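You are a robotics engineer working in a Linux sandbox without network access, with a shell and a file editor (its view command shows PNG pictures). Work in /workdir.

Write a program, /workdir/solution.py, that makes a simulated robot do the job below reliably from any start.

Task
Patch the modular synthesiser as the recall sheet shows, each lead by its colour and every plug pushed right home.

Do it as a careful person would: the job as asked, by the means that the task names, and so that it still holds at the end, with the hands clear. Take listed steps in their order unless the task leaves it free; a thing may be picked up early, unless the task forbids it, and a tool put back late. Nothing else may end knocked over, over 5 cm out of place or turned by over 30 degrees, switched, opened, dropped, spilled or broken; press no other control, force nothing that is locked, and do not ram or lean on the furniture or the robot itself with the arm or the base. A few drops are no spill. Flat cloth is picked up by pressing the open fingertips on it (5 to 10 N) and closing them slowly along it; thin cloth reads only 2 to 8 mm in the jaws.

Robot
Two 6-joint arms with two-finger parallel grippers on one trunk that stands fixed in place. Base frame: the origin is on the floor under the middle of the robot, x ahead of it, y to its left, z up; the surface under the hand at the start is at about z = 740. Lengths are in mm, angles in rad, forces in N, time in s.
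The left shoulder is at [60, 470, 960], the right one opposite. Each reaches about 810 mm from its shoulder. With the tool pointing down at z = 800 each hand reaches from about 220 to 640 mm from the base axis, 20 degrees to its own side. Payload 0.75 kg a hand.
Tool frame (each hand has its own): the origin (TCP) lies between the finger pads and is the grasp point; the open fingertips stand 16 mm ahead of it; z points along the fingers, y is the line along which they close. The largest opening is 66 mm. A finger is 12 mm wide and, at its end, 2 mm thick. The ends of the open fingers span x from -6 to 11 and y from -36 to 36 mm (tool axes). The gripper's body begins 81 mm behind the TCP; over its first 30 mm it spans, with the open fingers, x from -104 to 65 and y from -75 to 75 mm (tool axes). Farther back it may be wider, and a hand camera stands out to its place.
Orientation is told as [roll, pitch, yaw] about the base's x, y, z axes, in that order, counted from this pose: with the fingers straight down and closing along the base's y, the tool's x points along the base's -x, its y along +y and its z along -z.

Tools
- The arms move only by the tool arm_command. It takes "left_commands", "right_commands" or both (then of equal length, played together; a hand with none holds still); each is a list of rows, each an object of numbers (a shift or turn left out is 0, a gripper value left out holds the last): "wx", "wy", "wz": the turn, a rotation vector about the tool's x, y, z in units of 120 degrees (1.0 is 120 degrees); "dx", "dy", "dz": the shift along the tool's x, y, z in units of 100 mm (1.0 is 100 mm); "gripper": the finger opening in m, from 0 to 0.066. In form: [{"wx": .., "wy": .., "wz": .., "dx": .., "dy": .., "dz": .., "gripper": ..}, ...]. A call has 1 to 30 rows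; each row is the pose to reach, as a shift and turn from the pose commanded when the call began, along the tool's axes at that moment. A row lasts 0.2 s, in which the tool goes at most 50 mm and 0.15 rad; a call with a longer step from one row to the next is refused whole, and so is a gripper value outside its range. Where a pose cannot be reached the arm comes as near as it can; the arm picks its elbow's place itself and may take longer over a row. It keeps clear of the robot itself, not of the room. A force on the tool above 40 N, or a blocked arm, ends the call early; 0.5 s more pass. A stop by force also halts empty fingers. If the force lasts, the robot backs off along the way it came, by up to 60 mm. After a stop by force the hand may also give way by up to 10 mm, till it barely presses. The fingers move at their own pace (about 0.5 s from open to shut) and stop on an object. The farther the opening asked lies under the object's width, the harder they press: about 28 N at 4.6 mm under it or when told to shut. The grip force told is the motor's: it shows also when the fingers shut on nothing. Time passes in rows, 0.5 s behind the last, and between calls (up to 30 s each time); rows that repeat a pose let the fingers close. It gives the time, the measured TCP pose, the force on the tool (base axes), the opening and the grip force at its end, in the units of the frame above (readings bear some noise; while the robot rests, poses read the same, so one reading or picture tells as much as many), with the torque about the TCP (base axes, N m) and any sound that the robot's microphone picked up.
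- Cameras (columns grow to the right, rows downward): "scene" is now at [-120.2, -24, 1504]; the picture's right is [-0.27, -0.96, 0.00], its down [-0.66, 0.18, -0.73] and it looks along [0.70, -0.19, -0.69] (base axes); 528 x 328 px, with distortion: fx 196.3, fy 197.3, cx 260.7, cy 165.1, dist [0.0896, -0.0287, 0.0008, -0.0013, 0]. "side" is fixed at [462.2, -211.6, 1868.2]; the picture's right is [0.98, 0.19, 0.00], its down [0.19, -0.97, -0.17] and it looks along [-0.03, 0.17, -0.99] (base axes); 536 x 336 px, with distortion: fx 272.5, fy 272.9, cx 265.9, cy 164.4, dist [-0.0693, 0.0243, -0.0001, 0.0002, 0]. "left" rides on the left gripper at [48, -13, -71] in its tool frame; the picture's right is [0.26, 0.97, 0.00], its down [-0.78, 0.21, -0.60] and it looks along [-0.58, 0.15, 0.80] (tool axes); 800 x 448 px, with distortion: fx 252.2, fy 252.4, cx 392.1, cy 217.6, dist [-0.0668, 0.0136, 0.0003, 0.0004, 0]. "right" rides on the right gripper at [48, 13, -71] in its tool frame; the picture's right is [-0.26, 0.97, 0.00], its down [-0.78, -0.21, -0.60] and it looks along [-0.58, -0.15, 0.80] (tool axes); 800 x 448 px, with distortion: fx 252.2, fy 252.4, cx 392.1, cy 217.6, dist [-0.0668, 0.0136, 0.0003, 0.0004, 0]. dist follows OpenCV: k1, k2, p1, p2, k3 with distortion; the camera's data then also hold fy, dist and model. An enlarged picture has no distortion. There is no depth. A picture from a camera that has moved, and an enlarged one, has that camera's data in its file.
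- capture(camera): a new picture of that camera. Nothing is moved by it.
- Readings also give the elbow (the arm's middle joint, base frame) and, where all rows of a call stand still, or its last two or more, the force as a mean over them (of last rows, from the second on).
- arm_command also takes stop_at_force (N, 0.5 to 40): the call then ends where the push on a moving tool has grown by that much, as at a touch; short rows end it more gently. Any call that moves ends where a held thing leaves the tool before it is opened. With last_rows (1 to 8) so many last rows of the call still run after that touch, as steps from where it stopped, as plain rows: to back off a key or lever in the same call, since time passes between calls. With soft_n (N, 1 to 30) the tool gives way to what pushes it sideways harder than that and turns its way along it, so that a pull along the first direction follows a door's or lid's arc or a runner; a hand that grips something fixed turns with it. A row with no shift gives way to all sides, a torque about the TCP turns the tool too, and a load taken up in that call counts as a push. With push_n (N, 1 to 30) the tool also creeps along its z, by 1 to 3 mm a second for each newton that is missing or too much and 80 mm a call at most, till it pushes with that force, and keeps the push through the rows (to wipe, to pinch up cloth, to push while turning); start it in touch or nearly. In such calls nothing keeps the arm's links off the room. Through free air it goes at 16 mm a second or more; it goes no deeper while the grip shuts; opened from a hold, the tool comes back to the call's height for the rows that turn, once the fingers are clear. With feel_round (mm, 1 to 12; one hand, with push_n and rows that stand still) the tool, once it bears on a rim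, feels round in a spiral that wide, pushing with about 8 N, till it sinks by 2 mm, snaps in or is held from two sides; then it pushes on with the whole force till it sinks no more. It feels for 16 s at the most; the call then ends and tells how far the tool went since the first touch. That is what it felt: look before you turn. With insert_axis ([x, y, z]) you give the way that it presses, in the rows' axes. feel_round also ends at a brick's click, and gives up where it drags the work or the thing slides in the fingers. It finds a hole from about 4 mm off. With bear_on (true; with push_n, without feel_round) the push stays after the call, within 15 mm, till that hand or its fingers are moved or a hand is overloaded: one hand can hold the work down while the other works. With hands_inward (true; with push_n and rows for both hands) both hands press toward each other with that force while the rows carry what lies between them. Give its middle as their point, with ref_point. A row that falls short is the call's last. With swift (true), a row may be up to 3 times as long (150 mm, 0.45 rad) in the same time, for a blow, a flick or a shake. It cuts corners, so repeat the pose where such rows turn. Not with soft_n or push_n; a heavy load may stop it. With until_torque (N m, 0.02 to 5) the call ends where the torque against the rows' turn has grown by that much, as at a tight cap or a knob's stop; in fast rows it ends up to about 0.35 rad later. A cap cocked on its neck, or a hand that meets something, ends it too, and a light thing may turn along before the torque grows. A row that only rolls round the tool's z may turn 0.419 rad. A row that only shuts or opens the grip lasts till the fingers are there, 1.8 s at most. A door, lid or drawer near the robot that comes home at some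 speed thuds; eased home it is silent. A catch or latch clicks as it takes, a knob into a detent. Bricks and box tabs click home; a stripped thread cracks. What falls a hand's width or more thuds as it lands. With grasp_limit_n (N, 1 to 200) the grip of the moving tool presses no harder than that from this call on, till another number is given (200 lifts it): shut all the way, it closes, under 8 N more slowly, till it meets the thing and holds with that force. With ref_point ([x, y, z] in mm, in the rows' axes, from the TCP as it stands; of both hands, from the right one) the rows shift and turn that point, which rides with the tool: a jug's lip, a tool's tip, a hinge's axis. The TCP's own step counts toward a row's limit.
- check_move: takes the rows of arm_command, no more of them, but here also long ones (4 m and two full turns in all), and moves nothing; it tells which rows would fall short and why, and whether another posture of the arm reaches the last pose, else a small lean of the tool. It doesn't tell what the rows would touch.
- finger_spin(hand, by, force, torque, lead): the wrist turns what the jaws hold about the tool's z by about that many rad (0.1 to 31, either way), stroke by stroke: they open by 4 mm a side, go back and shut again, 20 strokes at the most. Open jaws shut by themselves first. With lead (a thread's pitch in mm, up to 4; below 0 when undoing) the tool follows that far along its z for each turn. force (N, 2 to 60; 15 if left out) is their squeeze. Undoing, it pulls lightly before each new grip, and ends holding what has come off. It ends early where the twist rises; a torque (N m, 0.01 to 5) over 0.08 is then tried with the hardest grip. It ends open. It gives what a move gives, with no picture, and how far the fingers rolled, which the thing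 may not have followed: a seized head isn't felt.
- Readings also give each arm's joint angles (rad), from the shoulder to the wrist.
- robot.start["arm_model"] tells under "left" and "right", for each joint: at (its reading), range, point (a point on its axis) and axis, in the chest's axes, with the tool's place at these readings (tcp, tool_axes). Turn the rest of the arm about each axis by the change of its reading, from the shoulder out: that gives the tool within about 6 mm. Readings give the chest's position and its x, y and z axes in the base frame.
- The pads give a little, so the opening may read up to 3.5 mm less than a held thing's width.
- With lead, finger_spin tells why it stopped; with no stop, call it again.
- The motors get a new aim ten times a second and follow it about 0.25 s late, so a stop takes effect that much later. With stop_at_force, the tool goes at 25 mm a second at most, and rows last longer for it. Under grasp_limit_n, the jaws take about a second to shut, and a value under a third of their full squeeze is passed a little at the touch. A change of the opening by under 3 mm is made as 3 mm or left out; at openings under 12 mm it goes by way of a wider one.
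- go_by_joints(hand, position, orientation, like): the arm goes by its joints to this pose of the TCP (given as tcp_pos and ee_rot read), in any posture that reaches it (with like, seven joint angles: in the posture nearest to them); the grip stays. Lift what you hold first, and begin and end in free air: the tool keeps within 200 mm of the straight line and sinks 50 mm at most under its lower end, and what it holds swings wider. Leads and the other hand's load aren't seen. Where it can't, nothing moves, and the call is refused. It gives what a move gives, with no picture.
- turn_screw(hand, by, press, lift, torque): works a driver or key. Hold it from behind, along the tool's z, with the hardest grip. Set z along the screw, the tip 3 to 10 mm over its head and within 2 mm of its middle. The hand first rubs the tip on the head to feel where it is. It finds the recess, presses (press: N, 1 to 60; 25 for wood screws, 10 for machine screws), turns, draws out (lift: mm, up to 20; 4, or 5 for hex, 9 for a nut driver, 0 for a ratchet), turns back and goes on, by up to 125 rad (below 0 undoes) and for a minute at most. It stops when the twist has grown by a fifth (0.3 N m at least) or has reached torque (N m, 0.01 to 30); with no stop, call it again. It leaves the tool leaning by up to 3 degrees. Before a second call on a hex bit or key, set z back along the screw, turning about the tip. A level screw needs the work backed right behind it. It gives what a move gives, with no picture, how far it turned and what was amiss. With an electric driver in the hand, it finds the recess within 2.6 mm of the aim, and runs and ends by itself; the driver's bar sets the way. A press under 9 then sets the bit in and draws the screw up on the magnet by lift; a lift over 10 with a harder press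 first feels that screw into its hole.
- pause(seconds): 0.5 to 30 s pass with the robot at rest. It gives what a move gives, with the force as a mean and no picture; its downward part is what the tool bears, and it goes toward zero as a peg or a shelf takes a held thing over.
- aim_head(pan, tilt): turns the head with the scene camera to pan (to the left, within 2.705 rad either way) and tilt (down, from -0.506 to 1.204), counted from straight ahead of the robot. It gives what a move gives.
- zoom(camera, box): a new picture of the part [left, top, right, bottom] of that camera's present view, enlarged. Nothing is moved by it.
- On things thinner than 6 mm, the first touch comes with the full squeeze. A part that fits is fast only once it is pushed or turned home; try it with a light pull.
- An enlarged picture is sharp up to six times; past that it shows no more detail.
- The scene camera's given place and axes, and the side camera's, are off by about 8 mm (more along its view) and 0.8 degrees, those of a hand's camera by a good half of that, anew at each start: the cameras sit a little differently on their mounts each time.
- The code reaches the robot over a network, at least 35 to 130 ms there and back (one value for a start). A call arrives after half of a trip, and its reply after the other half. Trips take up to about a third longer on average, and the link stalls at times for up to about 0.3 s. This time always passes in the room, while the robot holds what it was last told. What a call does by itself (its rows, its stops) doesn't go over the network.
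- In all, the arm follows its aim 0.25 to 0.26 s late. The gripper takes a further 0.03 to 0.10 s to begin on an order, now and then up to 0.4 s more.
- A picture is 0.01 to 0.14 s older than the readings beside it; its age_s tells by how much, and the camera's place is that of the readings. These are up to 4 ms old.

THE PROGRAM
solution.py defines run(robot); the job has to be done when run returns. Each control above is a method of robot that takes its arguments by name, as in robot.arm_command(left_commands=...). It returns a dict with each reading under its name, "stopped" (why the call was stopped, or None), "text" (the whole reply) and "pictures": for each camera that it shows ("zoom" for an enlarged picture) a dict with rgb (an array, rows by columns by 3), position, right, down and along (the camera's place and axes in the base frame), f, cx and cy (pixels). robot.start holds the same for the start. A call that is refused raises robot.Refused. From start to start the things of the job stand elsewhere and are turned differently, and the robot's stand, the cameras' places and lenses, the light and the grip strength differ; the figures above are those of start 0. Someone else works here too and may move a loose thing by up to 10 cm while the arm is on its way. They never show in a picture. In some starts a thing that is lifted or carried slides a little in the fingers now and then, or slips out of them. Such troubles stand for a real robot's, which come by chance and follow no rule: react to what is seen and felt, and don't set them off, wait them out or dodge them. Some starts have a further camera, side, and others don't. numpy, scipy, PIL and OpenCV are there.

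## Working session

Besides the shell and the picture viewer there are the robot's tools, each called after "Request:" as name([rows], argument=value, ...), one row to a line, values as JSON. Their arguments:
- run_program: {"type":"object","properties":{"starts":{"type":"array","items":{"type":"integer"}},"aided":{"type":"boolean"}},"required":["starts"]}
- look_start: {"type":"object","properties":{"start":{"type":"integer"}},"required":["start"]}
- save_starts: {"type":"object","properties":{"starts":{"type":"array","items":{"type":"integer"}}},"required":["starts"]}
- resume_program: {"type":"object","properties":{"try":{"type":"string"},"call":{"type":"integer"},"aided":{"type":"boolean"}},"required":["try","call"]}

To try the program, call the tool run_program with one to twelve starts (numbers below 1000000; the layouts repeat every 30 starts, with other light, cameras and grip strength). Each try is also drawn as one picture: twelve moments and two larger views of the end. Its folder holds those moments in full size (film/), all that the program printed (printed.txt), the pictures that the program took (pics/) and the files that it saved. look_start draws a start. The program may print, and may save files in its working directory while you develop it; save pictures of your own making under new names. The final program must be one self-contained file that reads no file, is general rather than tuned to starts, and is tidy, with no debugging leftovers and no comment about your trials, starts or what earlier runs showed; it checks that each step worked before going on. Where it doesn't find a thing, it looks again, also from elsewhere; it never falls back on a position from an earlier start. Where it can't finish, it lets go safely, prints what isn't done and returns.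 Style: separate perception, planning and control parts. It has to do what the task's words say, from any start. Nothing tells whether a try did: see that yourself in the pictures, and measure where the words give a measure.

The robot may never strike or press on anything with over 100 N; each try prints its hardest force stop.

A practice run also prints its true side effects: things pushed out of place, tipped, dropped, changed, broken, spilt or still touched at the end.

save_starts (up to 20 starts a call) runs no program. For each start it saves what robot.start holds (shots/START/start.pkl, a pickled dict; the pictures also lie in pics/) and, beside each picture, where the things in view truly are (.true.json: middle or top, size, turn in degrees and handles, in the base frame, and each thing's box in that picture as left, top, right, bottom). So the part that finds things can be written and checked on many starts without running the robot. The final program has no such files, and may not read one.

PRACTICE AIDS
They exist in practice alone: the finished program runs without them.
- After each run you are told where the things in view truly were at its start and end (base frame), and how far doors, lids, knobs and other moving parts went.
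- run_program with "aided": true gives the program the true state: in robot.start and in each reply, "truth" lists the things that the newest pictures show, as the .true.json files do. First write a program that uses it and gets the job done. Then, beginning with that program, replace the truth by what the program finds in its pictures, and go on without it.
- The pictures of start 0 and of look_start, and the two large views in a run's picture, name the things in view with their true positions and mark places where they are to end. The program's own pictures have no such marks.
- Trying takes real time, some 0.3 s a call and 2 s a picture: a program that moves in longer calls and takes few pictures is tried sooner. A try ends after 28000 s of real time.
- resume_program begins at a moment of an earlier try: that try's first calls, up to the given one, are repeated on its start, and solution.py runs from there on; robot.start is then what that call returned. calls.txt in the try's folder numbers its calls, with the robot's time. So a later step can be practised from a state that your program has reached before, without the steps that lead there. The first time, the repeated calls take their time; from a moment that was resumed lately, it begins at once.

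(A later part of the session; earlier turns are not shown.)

Request:
run_program(starts=[0], aided=true)

```text
start 0: the program ran to its end; ended at 88 s after 75 calls; force stops 0; side effects: modular red lead a is still touched; picture: runs/007_start0/film.png
truly, at the start (base frame, mm): yellow patch lead middle [496.0, 216.0, 743.0]; yellow patch plug middle [605.0, 281.0, 747.0], turned 108.0 degrees; yellow patch plug middle [629.0, 224.0, 747.0], turned 102.0 degrees; white patch lead middle [424.0, -382.0, 743.0]; white patch plug middle [550.0, -355.0, 747.0], turned 92.0 degrees; white patch plug middle [551.0, -400.0, 747.0], turned 92.0 degrees; blue patch lead middle [412.0, 184.0, 744.0]; blue patch plug middle [533.0, 229.0, 747.0], turned 101.0 degrees; blue patch plug middle [539.0, 184.0, 747.0], turned 99.0 degrees; green patch lead middle [370.0, -286.0, 743.0]; green patch plug middle [496.0, -264.0, 747.0], turned 89.0 degrees; green patch plug middle [496.0, -309.0, 747.0], turned 89.0 degrees; red patch lead middle [363.0, 387.0, 743.0]; red patch plug middle [489.0, 408.0, 747.0], turned 89.0 degrees; red patch plug middle [488.0, 363.0, 747.0], turned 89.0 degrees; purple patch lead middle [317.0, -510.0, 743.0]
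truly, at the end (base frame, mm): yellow patch lead middle [496.0, 216.0, 743.0]; yellow patch plug middle [605.0, 281.0, 747.0], turned 108.0 degrees; yellow patch plug middle [629.0, 224.0, 747.0], turned 102.0 degrees; white patch lead middle [424.0, -382.0, 743.0]; white patch plug middle [550.0, -355.0, 747.0], turned 92.0 degrees; white patch plug middle [551.0, -400.0, 747.0], turned 92.0 degrees; blue patch lead middle [412.0, 184.0, 744.0]; blue patch plug middle [533.0, 229.0, 747.0], turned 101.0 degrees; blue patch plug middle [539.0, 184.0, 747.0], turned 99.0 degrees; green patch lead middle [370.0, -286.0, 743.0]; green patch plug middle [496.0, -264.0, 747.0], turned 89.0 degrees; green patch plug middle [496.0, -309.0, 747.0], turned 89.0 degrees; red patch lead middle [434.0, 263.0, 1109.0]; red patch plug middle [461.0, 251.0, 1317.0], turned 155.0 degrees; red patch plug middle [433.0, 242.0, 899.0], turned -154.0 degrees; purple patch lead middle [317.0, -510.0, 743.0]
3.1   5.62]
left 45 25 -70 12 [ 0.23 31.77  3.71 -2.27  6.51 -0.35]
panel [456.61 -51.97 803.  ] 6.062019858806436 [0.16 0.27 0.35 0.39 0.24 0.16 0.27 0.17]
[-2.27 -0.17 -0.6   5.29  3.51 -0.59 -0.49  0.17  0.01] [ 0.37 -0.18 -0.3 ] [0.16 0.48 0.05] [-1.35  0.86  6.12]
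[ 1.69  0.34  0.19 -3.86 -0.27 -0.18 -0.2  -0.62  0.01] [-0.36  0.17 -0.17] [ 0.7   0.53 -0.02] [-2.43  0.46  1.28]
real 34.066457986831665
{'name': 'red patch plug', 'centre': [489.0, 408.0, 747.0], 'size': [14.0, 14.0, 75.0], 'yaw': 89.0, 'tilt': 90, 'foot_top_z': [737.0, 756.0]}
low t 53.6 left true [484.95 410.04 770.1 ] aim-read [ 3.65 -2.92  5.22] F [-1.1  0.2  0.6] gap 36.0 0.0 stop None
[ 1.12  0.34 10.71]
[-1.01 -1.41  9.77]
[-2.66  0.01  9.66]
at t 57.7 left true [484.63 407.71 764.19] aim-read [ 6.24 -0.91  4.9 ] F [-1.8  0.4  0.9] gap 36.0 0.0 stop None
shut t 59.4 left true [484.65 407.82 763.82] aim-read [ 6.24 -1.01  5.3 ] F [-2.36  0.29  1.51] gap 12.2 28.1 stop None
up t 62.1 left true [422.77 370.3  948.01] aim-read [ 3.51 -3.17 15.73] F [ 1.4  0.2 -1.3] gap 12.2 28.1 stop None
high t 66.1 left true [ 440.37  251.12 1325.22] aim-read [-3.11  1.63 11.37] F [-1.5  1.5 -3.4] gap 12.2 28.0 stop None
67.3 [([461.0, 252.0, 1315.0], 155.0, 158), ([426.0, 240.0, 897.0], -155.0, 3)]
68.3 [([461.0, 252.0, 1315.0], 155.0, 158), ([432.0, 242.0, 897.0], -155.0, 4)]
69.4 [([461.0, 252.0, 1315.0], 155.0, 158), ([433.0, 242.0, 897.0], -154.0, 4)]
70.5 [([461.0, 252.0, 1316.0], 155.0, 158), ([433.0, 242.0, 897.0], -154.0, 4)]
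71.6 [([461.0, 252.0, 1316.0], 155.0, 158), ([432.0, 242.0, 898.0], -154.0, 4)]
72.7 [([461.0, 252.0, 1316.0], 155.0, 158), ([432.0, 242.0, 898.0], -154.0, 4)]
73.7 [([461.0, 252.0, 1316.0], 155.0, 159), ([432.0, 242.0, 898.0], -154.0, 4)]
74.8 [([461.0, 252.0, 1316.0], 155.0, 159), ([432.0, 242.0, 898.0], -154.0, 4)]
76.0 [([461.0, 252.0, 1316.0], 155.0, 159), ([432.0, 242.0, 898.0], -154.0, 4)]
77.0 [([461.0, 252.0, 1316.0], 155.0, 159), ([432.0, 242.0, 898.0], -154.0, 4)]
78.1 [([461.0, 252.0, 1316.0], 155.0, 159), ([432.0, 242.0, 898.0], -154.0, 4)]
79.2 [([461.0, 252.0, 1316.0], 155.0, 159), ([432.0, 242.0, 898.0], -154.0, 4)]
84.4 [([461.0, 251.0, 1317.0], 155.0, 159), ([433.0, 242.0, 899.0], -154.0, 4)]
85.5 [([461.0, 251.0, 1317.0], 155.0, 159), ([433.0, 242.0, 899.0], -154.0, 4)]
86.5 [([461.0, 251.0, 1317.0], 155.0, 159), ([433.0, 242.0, 899.0], -154.0, 4)]
87.6 [([461.0, 251.0, 1317.0], 155.0, 159), ([433.0, 242.0, 899.0], -154.0, 4)]
real 75.69797968864441
```

```bash
cd /workdir; cat runs/007*/printed.txt | cut -c1-220 | head -24; ls runs/007*/pics/*.png | tail -9
```

```text
right 30 40 150 12 [-5.46 17.33 -3.03  4.31  1.33  9.81]
right 75 45 -150 11 [  3.94  -0.47  -3.81   4.05  -1.05 -13.37]
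right 50 20 60 13 [-2.74  0.57  9.29  4.96 -3.63  0.29]
right 15 15 0 13 [0.56 4.34 4.09 4.96 4.54 2.48]
right 80 30 -20 None [ 4.3  25.04 -5.49 -6.87 -0.03  1.47]
right 45 25 -70 None [-2.34 23.35 -5.03 -3.23  1.94  0.89]
left 30 40 150 12 [-3.15  0.15  9.5   6.93 -2.72  0.14]
left 75 45 -150 12 [  3.12   1.8   -3.86   0.93   0.93 -10.63]
left 50 20 60 13 [-4.27  3.78  7.03  3.99  2.96  2.68]
no pose 15 15 0
left 80 30 -20 None [ 3.47  4.61 -5.33 -3.51  3.1   5.62]
left 45 25 -70 12 [ 0.23 31.77  3.71 -2.27  6.51 -0.35]
panel [456.61 -51.97 803.  ] 6.062019858806436 [0.16 0.27 0.35 0.39 0.24 0.16 0.27 0.17]
[-2.27 -0.17 -0.6   5.29  3.51 -0.59 -0.49  0.17  0.01] [ 0.37 -0.18 -0.3 ] [0.16 0.48 0.05] [-1.35  0.86  6.12]
[ 1.69  0.34  0.19 -3.86 -0.27 -0.18 -0.2  -0.62  0.01] [-0.36  0.17 -0.17] [ 0.7   0.53 -0.02] [-2.43  0.46  1.28]
real 34.066457986831665
{'name': 'red patch plug', 'centre': [489.0, 408.0, 747.0], 'size': [14.0, 14.0, 75.0], 'yaw': 89.0, 'tilt': 90, 'foot_top_z': [737.0, 756.0]}
low t 53.6 left true [484.95 410.04 770.1 ] aim-read [ 3.65 -2.92  5.22] F [-1.1  0.2  0.6] gap 36.0 0.0 stop None
[ 1.12  0.34 10.71]
[-1.01 -1.41  9.77]
[-2.66  0.01  9.66]
at t 57.7 left true [484.63 407.71 764.19] aim-read [ 6.24 -0.91  4.9 ] F [-1.8  0.4  0.9] gap 36.0 0.0 stop None
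shut t 59.4 left true [484.65 407.82 763.82] aim-read [ 6.24 -1.01  5.3 ] F [-2.36  0.29  1.51] gap 12.2 28.1 stop None
up t 62.1 left true [422.77 370.3  948.01] aim-read [ 3.51 -3.17 15.73] F [ 1.4  0.2 -1.3] gap 12.2 28.1 stop None
runs/007_start0/pics/049_left.png
runs/007_start0/pics/050_zoom.png
runs/007_start0/pics/057_left.png
runs/007_start0/pics/060_left.png
runs/007_start0/pics/064_scene.png
runs/007_start0/pics/069_scene.png
runs/007_start0/pics/074_scene.png
runs/007_start0/pics/082_right.png
runs/007_start0/pics/083_zoom.png
```

```bash
cd /workdir; ls src dev runs; cat src/a_head.py src/b_arm.py src/c_view.py
```

```text
dev:
cam.py
dbg.py
ex2.py
ex3.py
ex4.py
ex5.py
kin.py
load.py
mont.py
pan0.py

runs:
003_start0
004_start0
005_start0
006_start0
007_start0

src:
a_head.py
b_arm.py
c_view.py
d_panel.py
m_rig.py
"""Patch the modular synthesiser as its recall sheet shows."""
import itertools
from dataclasses import dataclass, field

import cv2
import numpy as np
from scipy import ndimage
from scipy.optimize import least_squares
from scipy.spatial.transform import Rotation

# --------------------------------------------------------------------------------------------------
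# Geometry (mm, rad; a pose is a 4 x 4 matrix)
# --------------------------------------------------------------------------------------------------

UP = np.array([0.0, 0.0, 1.0])
FINGERS_DOWN = np.diag([-1.0, 1.0, -1.0])
deg = np.radians


def unit(v):
    v = np.asarray(v, float)
    return v / np.linalg.norm(v, axis=-1, keepdims=True)


def distance(a, b):
    return np.linalg.norm(np.subtract(a, b), axis=-1)


def angle_between(a, b):
    return np.arccos(np.clip(unit(a) @ unit(b), -1.0, 1.0))


def wrap(angle):
    return (angle + np.pi) % (2 * np.pi) - np.pi


def turn(vector):
    return cv2.Rodrigues(np.asarray(vector, float))[0]


def turn_vector(matrix):
    return Rotation.from_matrix(matrix).as_rotvec()


def turn_y(angle):
    c, s = np.cos(angle), np.sin(angle)
    return np.array([[c, 0.0, s], [0.0, 1.0, 0.0], [-s, 0.0, c]])


def turn_z(angle):
    c, s = np.cos(angle), np.sin(angle)
    return np.array([[c, -s, 0.0], [s, c, 0.0], [0.0, 0.0, 1.0]])


def turn_onto(a, b):
    """The smallest rotation that takes direction a to direction b."""
    axis = np.cross(unit(a), unit(b))
    return turn(axis / max(np.linalg.norm(axis), 1e-9) * angle_between(a, b))


def pose(axes=np.eye(3), place=(0.0, 0.0, 0.0)):
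    matrix = np.eye(4)
    matrix[:3, :3], matrix[:3, 3] = axes, place
    return matrix


def inverse(matrix):
    return pose(matrix[:3, :3].T, -matrix[:3, :3].T @ matrix[:3, 3])


def apply(matrix, points):
    return np.asarray(points, float) @ matrix[:3, :3].T + matrix[:3, 3]


def shifted(matrix, shift):
    return pose(matrix[:3, :3], matrix[:3, 3] + shift)


def nudge(six):
    return pose(turn(six[:3]), six[3:])


def blend(a, b, share):
    between = turn_vector(a[:3, :3].T @ b[:3, :3])
    return pose(a[:3, :3] @ turn(between * share), a[:3, 3] + (b[:3, 3] - a[:3, 3]) * share)


def gap_between(a, b):
    """Distance and angle between two poses."""
    cosine = (np.trace(a[:3, :3].T @ b[:3, :3]) - 1) / 2
    return distance(a[:3, 3], b[:3, 3]), np.arccos(np.clip(cosine, -1.0, 1.0))


def heading(azimuth):
    return np.array([np.cos(azimuth), np.sin(azimuth), 0.0])


# --------------------------------------------------------------------------------------------------
# Arm model
# --------------------------------------------------------------------------------------------------

SIDES = ("left", "right")
UPPER_ARM, UPPER_ARM_BEND = np.hypot(300.0, 60.0), np.arctan2(60.0, 300.0)
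FOREARM, WRIST_TO_TCP = 300.0, 199.7


class ArmModel:
    """Kinematics of one arm: as its motors read it, and as it truly stands once calibrated."""

    # joint offsets, turn and shift of the shoulder, turn and shift of the camera on its mount
    ERROR_SPREAD = np.r_[deg([1.5, 1.0, 1.0, 4.0, 3.0, 2.0]), deg([0.7, 0.7, 0.1]), [2.0] * 3,
                         deg([0.6] * 3), [3.0] * 3]

    def __init__(self, side, start):
        told = start["arm_model"][side]
        self.side = side
        self.sign = -1 if side == "left" else 1
        self.shoulder = np.add(start["chest position"], told["point"][1])
        self.low, self.high = np.delete(np.array(told["range"]), 2, axis=0).T
        along = unit([-0.5792, -0.1552 * self.sign, 0.8003])
        right = unit([-0.2588 * self.sign, 0.9659, 0.0])
        self.told_mount = pose(np.c_[right, np.cross(along, right), along], [48.0, 12.7 * self.sign, -70.8])
        self.set_errors(np.zeros(len(self.ERROR_SPREAD)))

    def set_errors(self, errors):
        self.errors = errors
        self.offsets = errors[:6]
        self.base = pose(place=self.shoulder) @ nudge(errors[6:12]) @ pose(place=-self.shoulder)
        self.mount = nudge(errors[12:18]) @ self.told_mount

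    def chain(self, joints):
        """Elbow, wrist and tool pose of an ideal arm."""
        waist = turn_z(self.sign * joints[0])
        elbow = self.shoulder + (waist @ turn_y(joints[1] + UPPER_ARM_BEND))[:, 2] * UPPER_ARM
        forearm = waist @ turn_y(joints[1] + joints[2])
        wrist = elbow + forearm[:, 2] * FOREARM
        axes = forearm @ turn_z(self.sign * joints[3]) @ turn_y(joints[4]) @ turn_z(self.sign * joints[5])
        return elbow, wrist, pose(axes, wrist + axes[:, 2] * WRIST_TO_TCP)

    def read_pose(self, joints):
        return self.chain(joints)[2]

    def true_pose(self, joints):
        return self.base @ self.chain(joints + self.offsets)[2]

    def true_camera(self, told_camera, joints):
        told = self.read_pose(joints) @ self.told_mount
        return told_camera @ inverse(told) @ self.true_pose(joints) @ self.mount

    def ideal_joints(self, tool):
        reach = tool[:3, 3] - tool[:3, 2] * WRIST_TO_TCP - self.shoulder
        span = np.linalg.norm(reach)
        if not 60.0 < span < UPPER_ARM + FOREARM - 1.0:
            return []
        waist = np.arctan2(reach[1], reach[0])
        slope = np.arctan2(np.hypot(reach[0], reach[1]), reach[2])
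        upper = slope - np.arccos((UPPER_ARM ** 2 + span ** 2 - FOREARM ** 2) / (2 * UPPER_ARM * span))
        fore = slope + np.arccos((FOREARM ** 2 + span ** 2 - UPPER_ARM ** 2) / (2 * FOREARM * span))
        rest = (turn_z(waist) @ turn_y(fore)).T @ tool[:3, :3]
        roll, bend = np.arctan2(rest[1, 2], rest[0, 2]), np.arccos(np.clip(rest[2, 2], -1.0, 1.0))
        spin = np.arctan2(rest[2, 1], -rest[2, 0])
        lift = upper - UPPER_ARM_BEND
        return [np.array([self.sign * waist, lift, fore - lift, self.sign * wrap(roll + flip),
                          -bend if flip else bend, self.sign * wrap(spin + flip)]) for flip in (0.0, np.pi)]

    def postures(self, tool, margin=0.08):
        """The joint readings at which the tool truly stands at this pose."""
        found = [joints - self.offsets for joints in self.ideal_joints(inverse(self.base) @ tool)]
        return [joints for joints in found if self.margin(joints) > margin]

    def posture_near(self, tool, joints, margin=0.03):
        return min(self.postures(tool, margin), key=lambda q: np.abs(q - joints).max(), default=None)

    def margin(self, joints):
        """How far the posture is from the joints' stops and from a stretched elbow."""
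        return min((joints - self.low).min(), (self.high - joints).min(), joints[2] - UPPER_ARM_BEND - 0.2)


# --------------------------------------------------------------------------------------------------
# Perception: pictures
# --------------------------------------------------------------------------------------------------

class View:
    """A picture with its lens and the pose of its camera (x right, y down, z along the view)."""

    def __init__(self, picture):
        self.rgb = np.asarray(picture["rgb"], np.float32)
        self.size = np.array(self.rgb.shape[1::-1])
        self.focal = np.array([picture["f"], picture.get("fy") or picture["f"]], float)
        self.centre = np.array([picture["cx"], picture["cy"]], float)
        self.bend = np.zeros(5) if picture.get("dist") is None else np.asarray(picture["dist"], float)
        u, _, v = np.linalg.svd(np.c_[picture["right"], picture["down"], picture["along"]])
        self.told = pose(u @ v, picture["position"])
        self.camera = self.told
        self.joints = None

    @property
    def eye(self):
        return self.camera[:3, 3]

    def project(self, points, camera=None):
        """Pixels of points; those behind the camera land far outside the picture."""
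        local = apply(inverse(self.camera if camera is None else camera), points)
        depth = np.maximum(local[..., 2], 1e-3)
        x, y = np.clip(local[..., 0] / depth, -4, 4), np.clip(local[..., 1] / depth, -4, 4)
        k1, k2, p1, p2, k3 = self.bend
        r = np.minimum(x * x + y * y, 5.0)
        gain = 1 + r * (k1 + r * (k2 + r * k3))
        bent = np.stack([x * gain + 2 * p1 * x * y + p2 * (r + 2 * x * x),
                         y * gain + p1 * (r + 2 * y * y) + 2 * p2 * x * y], axis=-1)
        return np.where(local[..., 2:] > 1.0, bent * self.focal + self.centre, -1e4)

    def rays(self, pixels):
        pixels = np.asarray(pixels, float)
        lens = np.array([[self.focal[0], 0, self.centre[0]], [0, self.focal[1], self.centre[1]], [0, 0, 1]])
        flat = cv2.undistortPointsIter(pixels.reshape(-1, 1, 2), lens, self.bend, None, None,
                                       (cv2.TERM_CRITERIA_COUNT, 30, 0)).reshape(-1, 2)
        return unit(np.c_[flat, np.ones(len(flat))] @ self.camera[:3, :3].T).reshape(pixels.shape[:-1] + (3,))

    def on_level(self, pixels, height):
        rays = self.rays(pixels)
        return self.eye + rays * ((height - self.eye[2]) / np.minimum(rays[..., 2:], -1e-6))

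    def shows(self, points, border=0.0):
        pixels = self.project(points)
        return np.all((pixels >= border) & (pixels <= self.size - 1 - border), axis=-1)

    def scale_at(self, point):
        """Pixels to the millimetre at this point."""
        return self.focal[0] / max((point - self.eye) @ self.camera[:3, 2], 1.0)

    def flatten(self, image, frame, xs, ys):
        """The image as it lies on the x-y plane of a frame; rows follow xs, columns follow ys."""
        grid = np.stack(np.broadcast_arrays(xs[:, None], ys[None, :], 0.0), axis=-1)
        return sample(image, self.project(apply(frame, grid)))


def sample(image, pixels):
    """Image values at pixels (an array of two or three dimensions); zero outside the image."""
    pixels = np.asarray(pixels, np.float32)
    if pixels.ndim == 2:
        return sample(image, pixels[None])[0]
    return cv2.remap(image, pixels[..., 0], pixels[..., 1], cv2.INTER_LINEAR)


def peak_offset(before, at, after):
    return (after - before) / np.maximum(2 * (2 * at - before - after), 1e-9)
```

```bash
cd /workdir; cat src/d_panel.py src/m_rig.py
```

```text
# --------------------------------------------------------------------------------------------------
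# Perception: the synthesiser's panel
# --------------------------------------------------------------------------------------------------
# The panel frame lies on the panel between the middle jacks: x to the back, y to the left, z up.

TABLE_Z, PANEL_Z = 740.0, 803.0
COLUMN_PITCH, ROW_PITCH = 56.0, 43.0
RING_INNER, RING_OUTER = 3.9, 9.0
MODULES = {"CLOCK": ("BEAT", "HALF"), "ENVELOPE": ("GATE", "OUT"), "WOBBLE": ("SINE", "SQUARE"),
           "OSCILLATOR": ("PITCH", "RAMP", "PULSE"), "FILTER": ("IN", "CUTOFF", "OUT"),
           "AMPLIFIER": ("IN", "LEVEL", "OUT")}
JACK_NAMES = [f"{module} {jack}" for module, jacks in MODULES.items() for jack in jacks]
JACK_CELLS = np.array([(row, column) for column, jacks in enumerate(MODULES.values()) for row in range(len(jacks))])
JACKS = np.c_[(1 - JACK_CELLS[:, 0]) * ROW_PITCH, (2.5 - JACK_CELLS[:, 1]) * COLUMN_PITCH, np.zeros(len(JACK_CELLS))]


def find_rings(view, frame, half_x, half_y, step, least):
    """Jack rings on the x-y plane of a frame, as rows of x, y and likeness."""
    xs, ys = np.arange(-half_x, half_x, step), np.arange(-half_y, half_y, step)
    flat = view.flatten(view.rgb.mean(axis=2), frame, xs, ys)
    half = int(12.0 / step)
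    radius = np.hypot(*np.mgrid[-half:half + 1, -half:half + 1]) * step
    ring = np.clip((radius - RING_INNER) / step + 0.5, 0, 1) * np.clip((RING_OUTER - radius) / step + 0.5, 0, 1)
    match = cv2.matchTemplate(flat, ring.astype(np.float32), cv2.TM_CCOEFF_NORMED)
    variance = cv2.blur(flat * flat, ring.shape) - cv2.blur(flat, ring.shape) ** 2
    match[variance[half:-half, half:-half] < 16.0] = 0.0
    peaks = (match == ndimage.maximum_filter(match, 2 * half)) & (match > least)
    i, j = np.nonzero(peaks[1:-1, 1:-1])
    i, j = i + 1, j + 1
    x = xs[i + half] + step * peak_offset(match[i - 1, j], match[i, j], match[i + 1, j])
    y = ys[j + half] + step * peak_offset(match[i, j - 1], match[i, j], match[i, j + 1])
    return np.c_[x, y, match[i, j]]


def grow_lattice(points, first, second):
    """Row and column numbers of the points that lie on the lattice through two neighbours in a row."""
    across = points[second] - points[first]
    down = np.array([across[1], -across[0]]) * ROW_PITCH / COLUMN_PITCH
    cells = (points - points[first]) @ np.linalg.inv(np.array([down, across]))
    members = np.zeros(len(points), bool)
    for span in (1, 2, 3, 5, 5):
        whole = np.round(cells)
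        members = (distance(cells, whole) < 0.22) & (np.abs(whole) <= [2, span]).all(axis=1)
        if members.sum() >= 6 and (np.unique(whole[members, 0], return_counts=True)[1] >= 2).sum() >= 2:
            mapping = cv2.findHomography(points[members], whole[members])[0]
            if mapping is not None:
                cells = cv2.perspectiveTransform(points[None], mapping)[0]
    members &= distance(cells, np.round(cells)) < 0.1
    return np.flatnonzero(members), np.round(cells[members]).astype(int)


def name_rings(points):
    """Pairs of ring and jack numbers, if the rings fit the panel's layout in one way only."""
    best = (0, 0, [])
    for first, second in itertools.permutations(range(len(points)), 2):
        across = points[second] - points[first]
        if not (0.7 * COLUMN_PITCH < -across[1] < 1.3 * COLUMN_PITCH and abs(across[0]) < 0.55 * -across[1]):
            continue
        rings, cells = grow_lattice(points, first, second)
        fits = [np.argwhere(((cells + shift)[:, None] == JACK_CELLS[None]).all(axis=2))
                for shift in itertools.product(range(3), range(5))]
        fits.sort(key=len, reverse=True)
        if len(fits[0]) > best[0]:
            best = (len(fits[0]), len(fits[1]), [(rings[ring], jack) for ring, jack in fits[0]])
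    return np.array(best[2]) if best[0] >= 9 and best[0] > best[1] else None


def fit_camera(view, points, pixels, camera):
    def errors(six):
        return (view.project(points, camera @ nudge(six)) - pixels).ravel()
    fit = least_squares(errors, np.zeros(6), loss="soft_l1", f_scale=0.3, x_scale=[0.01] * 3 + [2.0] * 3)
    return camera @ nudge(fit.x), np.sqrt(np.mean(fit.fun ** 2))


@dataclass
class PanelSighting:
    view: View
    jacks: np.ndarray
    pixels: np.ndarray
    camera_on_panel: np.ndarray


def sight_panel(view):
    """Where the camera stands over the panel, from the jack rings; None if too few of them show."""
    frame = pose(place=[450.0, 0.0, PANEL_Z])
    rings = find_rings(view, frame, 280.0, 380.0, 1.0, 0.52)
    rings = rings[np.argsort(-rings[:, 2])[:30]]
    pairs = name_rings(rings[:, :2])
    if pairs is None:
        return None
    jacks, found = pairs[:, 1], apply(frame, rings[pairs[:, 0]] * [1, 1, 0])
    frame = pose(place=found.mean(axis=0) - JACKS[jacks].mean(axis=0))
    camera, _ = fit_camera(view, JACKS[jacks], view.project(found), inverse(frame) @ view.camera)
    for _ in range(2):
        frame = view.camera @ inverse(camera)
        rings = find_rings(view, frame, 65.0, 162.0, 0.5, 0.7) * [1, 1, 0]
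        near, jacks = np.nonzero(distance(rings[:, None], JACKS[None]) < 3.0)
        if len(jacks) < 8:
            return None
        pixels = view.project(apply(frame, rings[near]))
        camera, error = fit_camera(view, JACKS[jacks], pixels, camera)
    return PanelSighting(view, jacks, pixels, camera) if error < 0.002 * view.focal[0] else None


def calibrate(arms, sightings):
    """Fit both arms' errors and the panel's place to the sightings; returns the panel frame and the misfits."""
    count = len(ArmModel.ERROR_SPREAD)
    seen = [(arms[side], sighting) for side in arms for sighting in sightings[side]]
    guess = np.mean([(s.view.camera @ inverse(s.camera_on_panel))[:2, 3] for _, s in seen], axis=0)

    def unpack(values):
        for number, arm in enumerate(arms.values()):
            arm.set_errors(values[3 + number * count:][:count] * ArmModel.ERROR_SPREAD)
        return pose(turn_z(values[2] / 100), [guess[0] + values[0], guess[1] + values[1], PANEL_Z])

    def misfits(values):
        panel, rows = unpack(values), []
        for arm, sighting in seen:
            truly = inverse(panel) @ arm.true_camera(sighting.view.told, sighting.view.joints)
            slip = truly @ inverse(sighting.camera_on_panel)
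            spin = (slip[[2, 0, 1], [1, 2, 0]] - slip[[1, 2, 0], [2, 0, 1]]) / 2
            rows.append(np.r_[spin / deg(0.15), slip[:3, 3] / 0.7])
        return np.array(rows)

    start = np.concatenate([np.zeros(3)] + [arm.errors / ArmModel.ERROR_SPREAD for arm in arms.values()])
    fit = least_squares(lambda values: np.r_[misfits(values).ravel(), values[3:]], start, loss="soft_l1", f_scale=2.0)
    return unpack(fit.x), np.sqrt((misfits(fit.x) ** 2).mean(axis=1))


# --------------------------------------------------------------------------------------------------
# Control: the hands
# --------------------------------------------------------------------------------------------------

ROW_TIME, ROW_SHIFT, ROW_TURN, MOST_ROWS = 0.2, 46.0, 0.14, 30
DROOP = np.array([0.0, 0.008, 0.008, 0.0, 0.0, 0.0])  # how far the joints come to rest below their aim


class Setback(Exception):
    """A step did not work; the job goes on from what is seen next."""


class Hand:
    """The latest readings of one arm, and the pose that its motors aim at."""

    def __init__(self, side, start):
        self.side = side
        self.model = ArmModel(side, start)
        self.take(start)
        self.guess_aim()

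    def take(self, reply):
        self.joints = np.delete(np.array(reply[f"{self.side}_joint angles"], float), 2)
        self.read = pose(Rotation.from_euler("xyz", reply[f"{self.side}_ee_rot"]).as_matrix() @ FINGERS_DOWN,
                         reply[f"{self.side}_tcp_pos"])
        self.gap = reply[f"{self.side}_finger_gap"]
        self.force = np.array(reply.get(f"{self.side}_mean force") or reply[f"{self.side}_contact_force"], float)

    def guess_aim(self):
        self.aim = self.aim_for(self.joints)

    def aim_for(self, joints):
        return self.model.read_pose(joints - DROOP)

    @property
    def pose(self):
        return self.read @ inverse(self.model.read_pose(self.joints)) @ self.model.true_pose(self.joints)

    def row(self, aim, gap=None):
        step = inverse(self.aim) @ aim
        values = np.r_[turn_vector(step[:3, :3]) / deg(120), step[:3, 3] / 100]
        row = dict(zip(("wx", "wy", "wz", "dx", "dy", "dz"), map(float, values)))
        return row if gap is None else dict(row, gripper=gap / 1000)


class Rig:
    """Motions of the two hands, and their cameras."""

    def __init__(self, robot):
        self.robot = robot
        self.hands = {side: Hand(side, robot.start) for side in SIDES}
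        self.reply = robot.start

    def call(self, name, **arguments):
        try:
            reply = getattr(self.robot, name)(**arguments)
        except self.robot.Refused as refusal:
            raise Setback(f"{name} was refused: {refusal}") from refusal
        if "left_tcp_pos" in reply:
            self.reply = reply
            for hand in self.hands.values():
                hand.take(reply)
        return reply

    def pause(self, seconds):
        self.call("pause", seconds=seconds)

    def look(self, hand, box=None):
        """A picture from the hand's camera, or of a box in its view, with the camera's true pose."""
        if box is None:
            reply = self.call("capture", camera=hand.side)
        else:
            reply = self.call("zoom", camera=hand.side, box=[int(round(edge)) for edge in box])
        view = View(next(iter(reply["pictures"].values())))
        view.joints = hand.joints
        view.camera = hand.model.true_camera(view.told, view.joints)
        return view

    def play(self, aims, gap=None, **options):
        """Runs each hand's list of aims as the rows of one call; tells whether they ran to their end."""
        rows = {f"{hand.side}_commands": [hand.row(aim, gap) for aim in path] for hand, path in aims.items()}
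        stopped = self.call("arm_command", **rows, **options)["stopped"]
        for hand, path in aims.items():
            hand.aim = path[-1]
            if stopped:
                hand.guess_aim()
        return not stopped

    def grip(self, hand, gap, rows=2, **options):
        self.play({hand: [hand.aim] * rows}, gap, **options)

    def jump(self, hand, joints):
        aim = hand.aim_for(joints)
        reply = self.call("go_by_joints", hand=hand.side, position=aim[:3, 3].tolist(),
                          orientation=Rotation.from_matrix(aim[:3, :3] @ FINGERS_DOWN).as_euler("xyz").tolist(),
                          like=np.insert(joints, 2, 0.0).tolist())
        hand.aim = aim
        if reply["stopped"]:
            hand.guess_aim()
            raise Setback(f"the {hand.side} arm was stopped: {reply['stopped']}")

    def follow(self, paths, speed=200.0, gap=None, **options):
        """Moves the hands together along lists of postures, easing in and out."""
        timed = {hand: Timetable([hand.aim] + [hand.aim_for(joints) for joints in path], speed)
                 for hand, path in paths.items()}
        count = max(table.rows for table in timed.values())
        aims = {hand: table.aims(count) for hand, table in timed.items()}
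        return all(self.play({hand: path[first:first + MOST_ROWS] for hand, path in aims.items()}, gap, **options)
                   for first in range(0, count, MOST_ROWS))

    def correct(self, hand, target, share=1.0):
        """Shifts the aim by what the hand still lacks of a true pose."""
        goal = blend(hand.aim, hand.aim @ inverse(hand.pose) @ target, share)
        shift, angle = gap_between(hand.aim, goal)
        count = int(max(shift / 10.0, angle / 0.05)) + 1
        return self.play({hand: [blend(hand.aim, goal, (row + 1) / count) for row in range(count)] + [goal]})

    def settle(self, hand, target, within=1.5, tries=4):
        for _ in range(tries):
            shift, angle = gap_between(hand.pose, target)
            if shift < within and angle < deg(within):
                break
            self.correct(hand, target)
        return gap_between(hand.pose, target)[0]


class Timetable:
    """A path of poses, cut into rows that keep the speed and the limits of a row."""

    def __init__(self, poses, speed):
        steps = np.array([gap_between(a, b) for a, b in zip(poses, poses[1:])])
        costs = np.maximum(steps[:, 0] / min(speed * ROW_TIME, ROW_SHIFT), steps[:, 1] / ROW_TURN) + 1e-6
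        self.poses, self.costs = poses, np.r_[0.0, np.cumsum(costs)]
        self.rows = int(np.ceil(self.costs[-1])) + (3 if self.costs[-1] > 3 else 1)

    def aims(self, count):
        rows = np.arange(count)
        ramp = min(count - self.costs[-1], count / 2)
        paces = np.minimum(np.minimum(rows + 1, count - rows) / (ramp + 1), 1.0)
        places = np.interp(np.cumsum(paces) / paces.sum() * self.costs[-1], self.costs, np.arange(len(self.poses)))
        lows = np.minimum(places.astype(int), len(self.poses) - 2)
        return [blend(self.poses[low], self.poses[low + 1], place - low) for low, place in zip(lows, places)]
```

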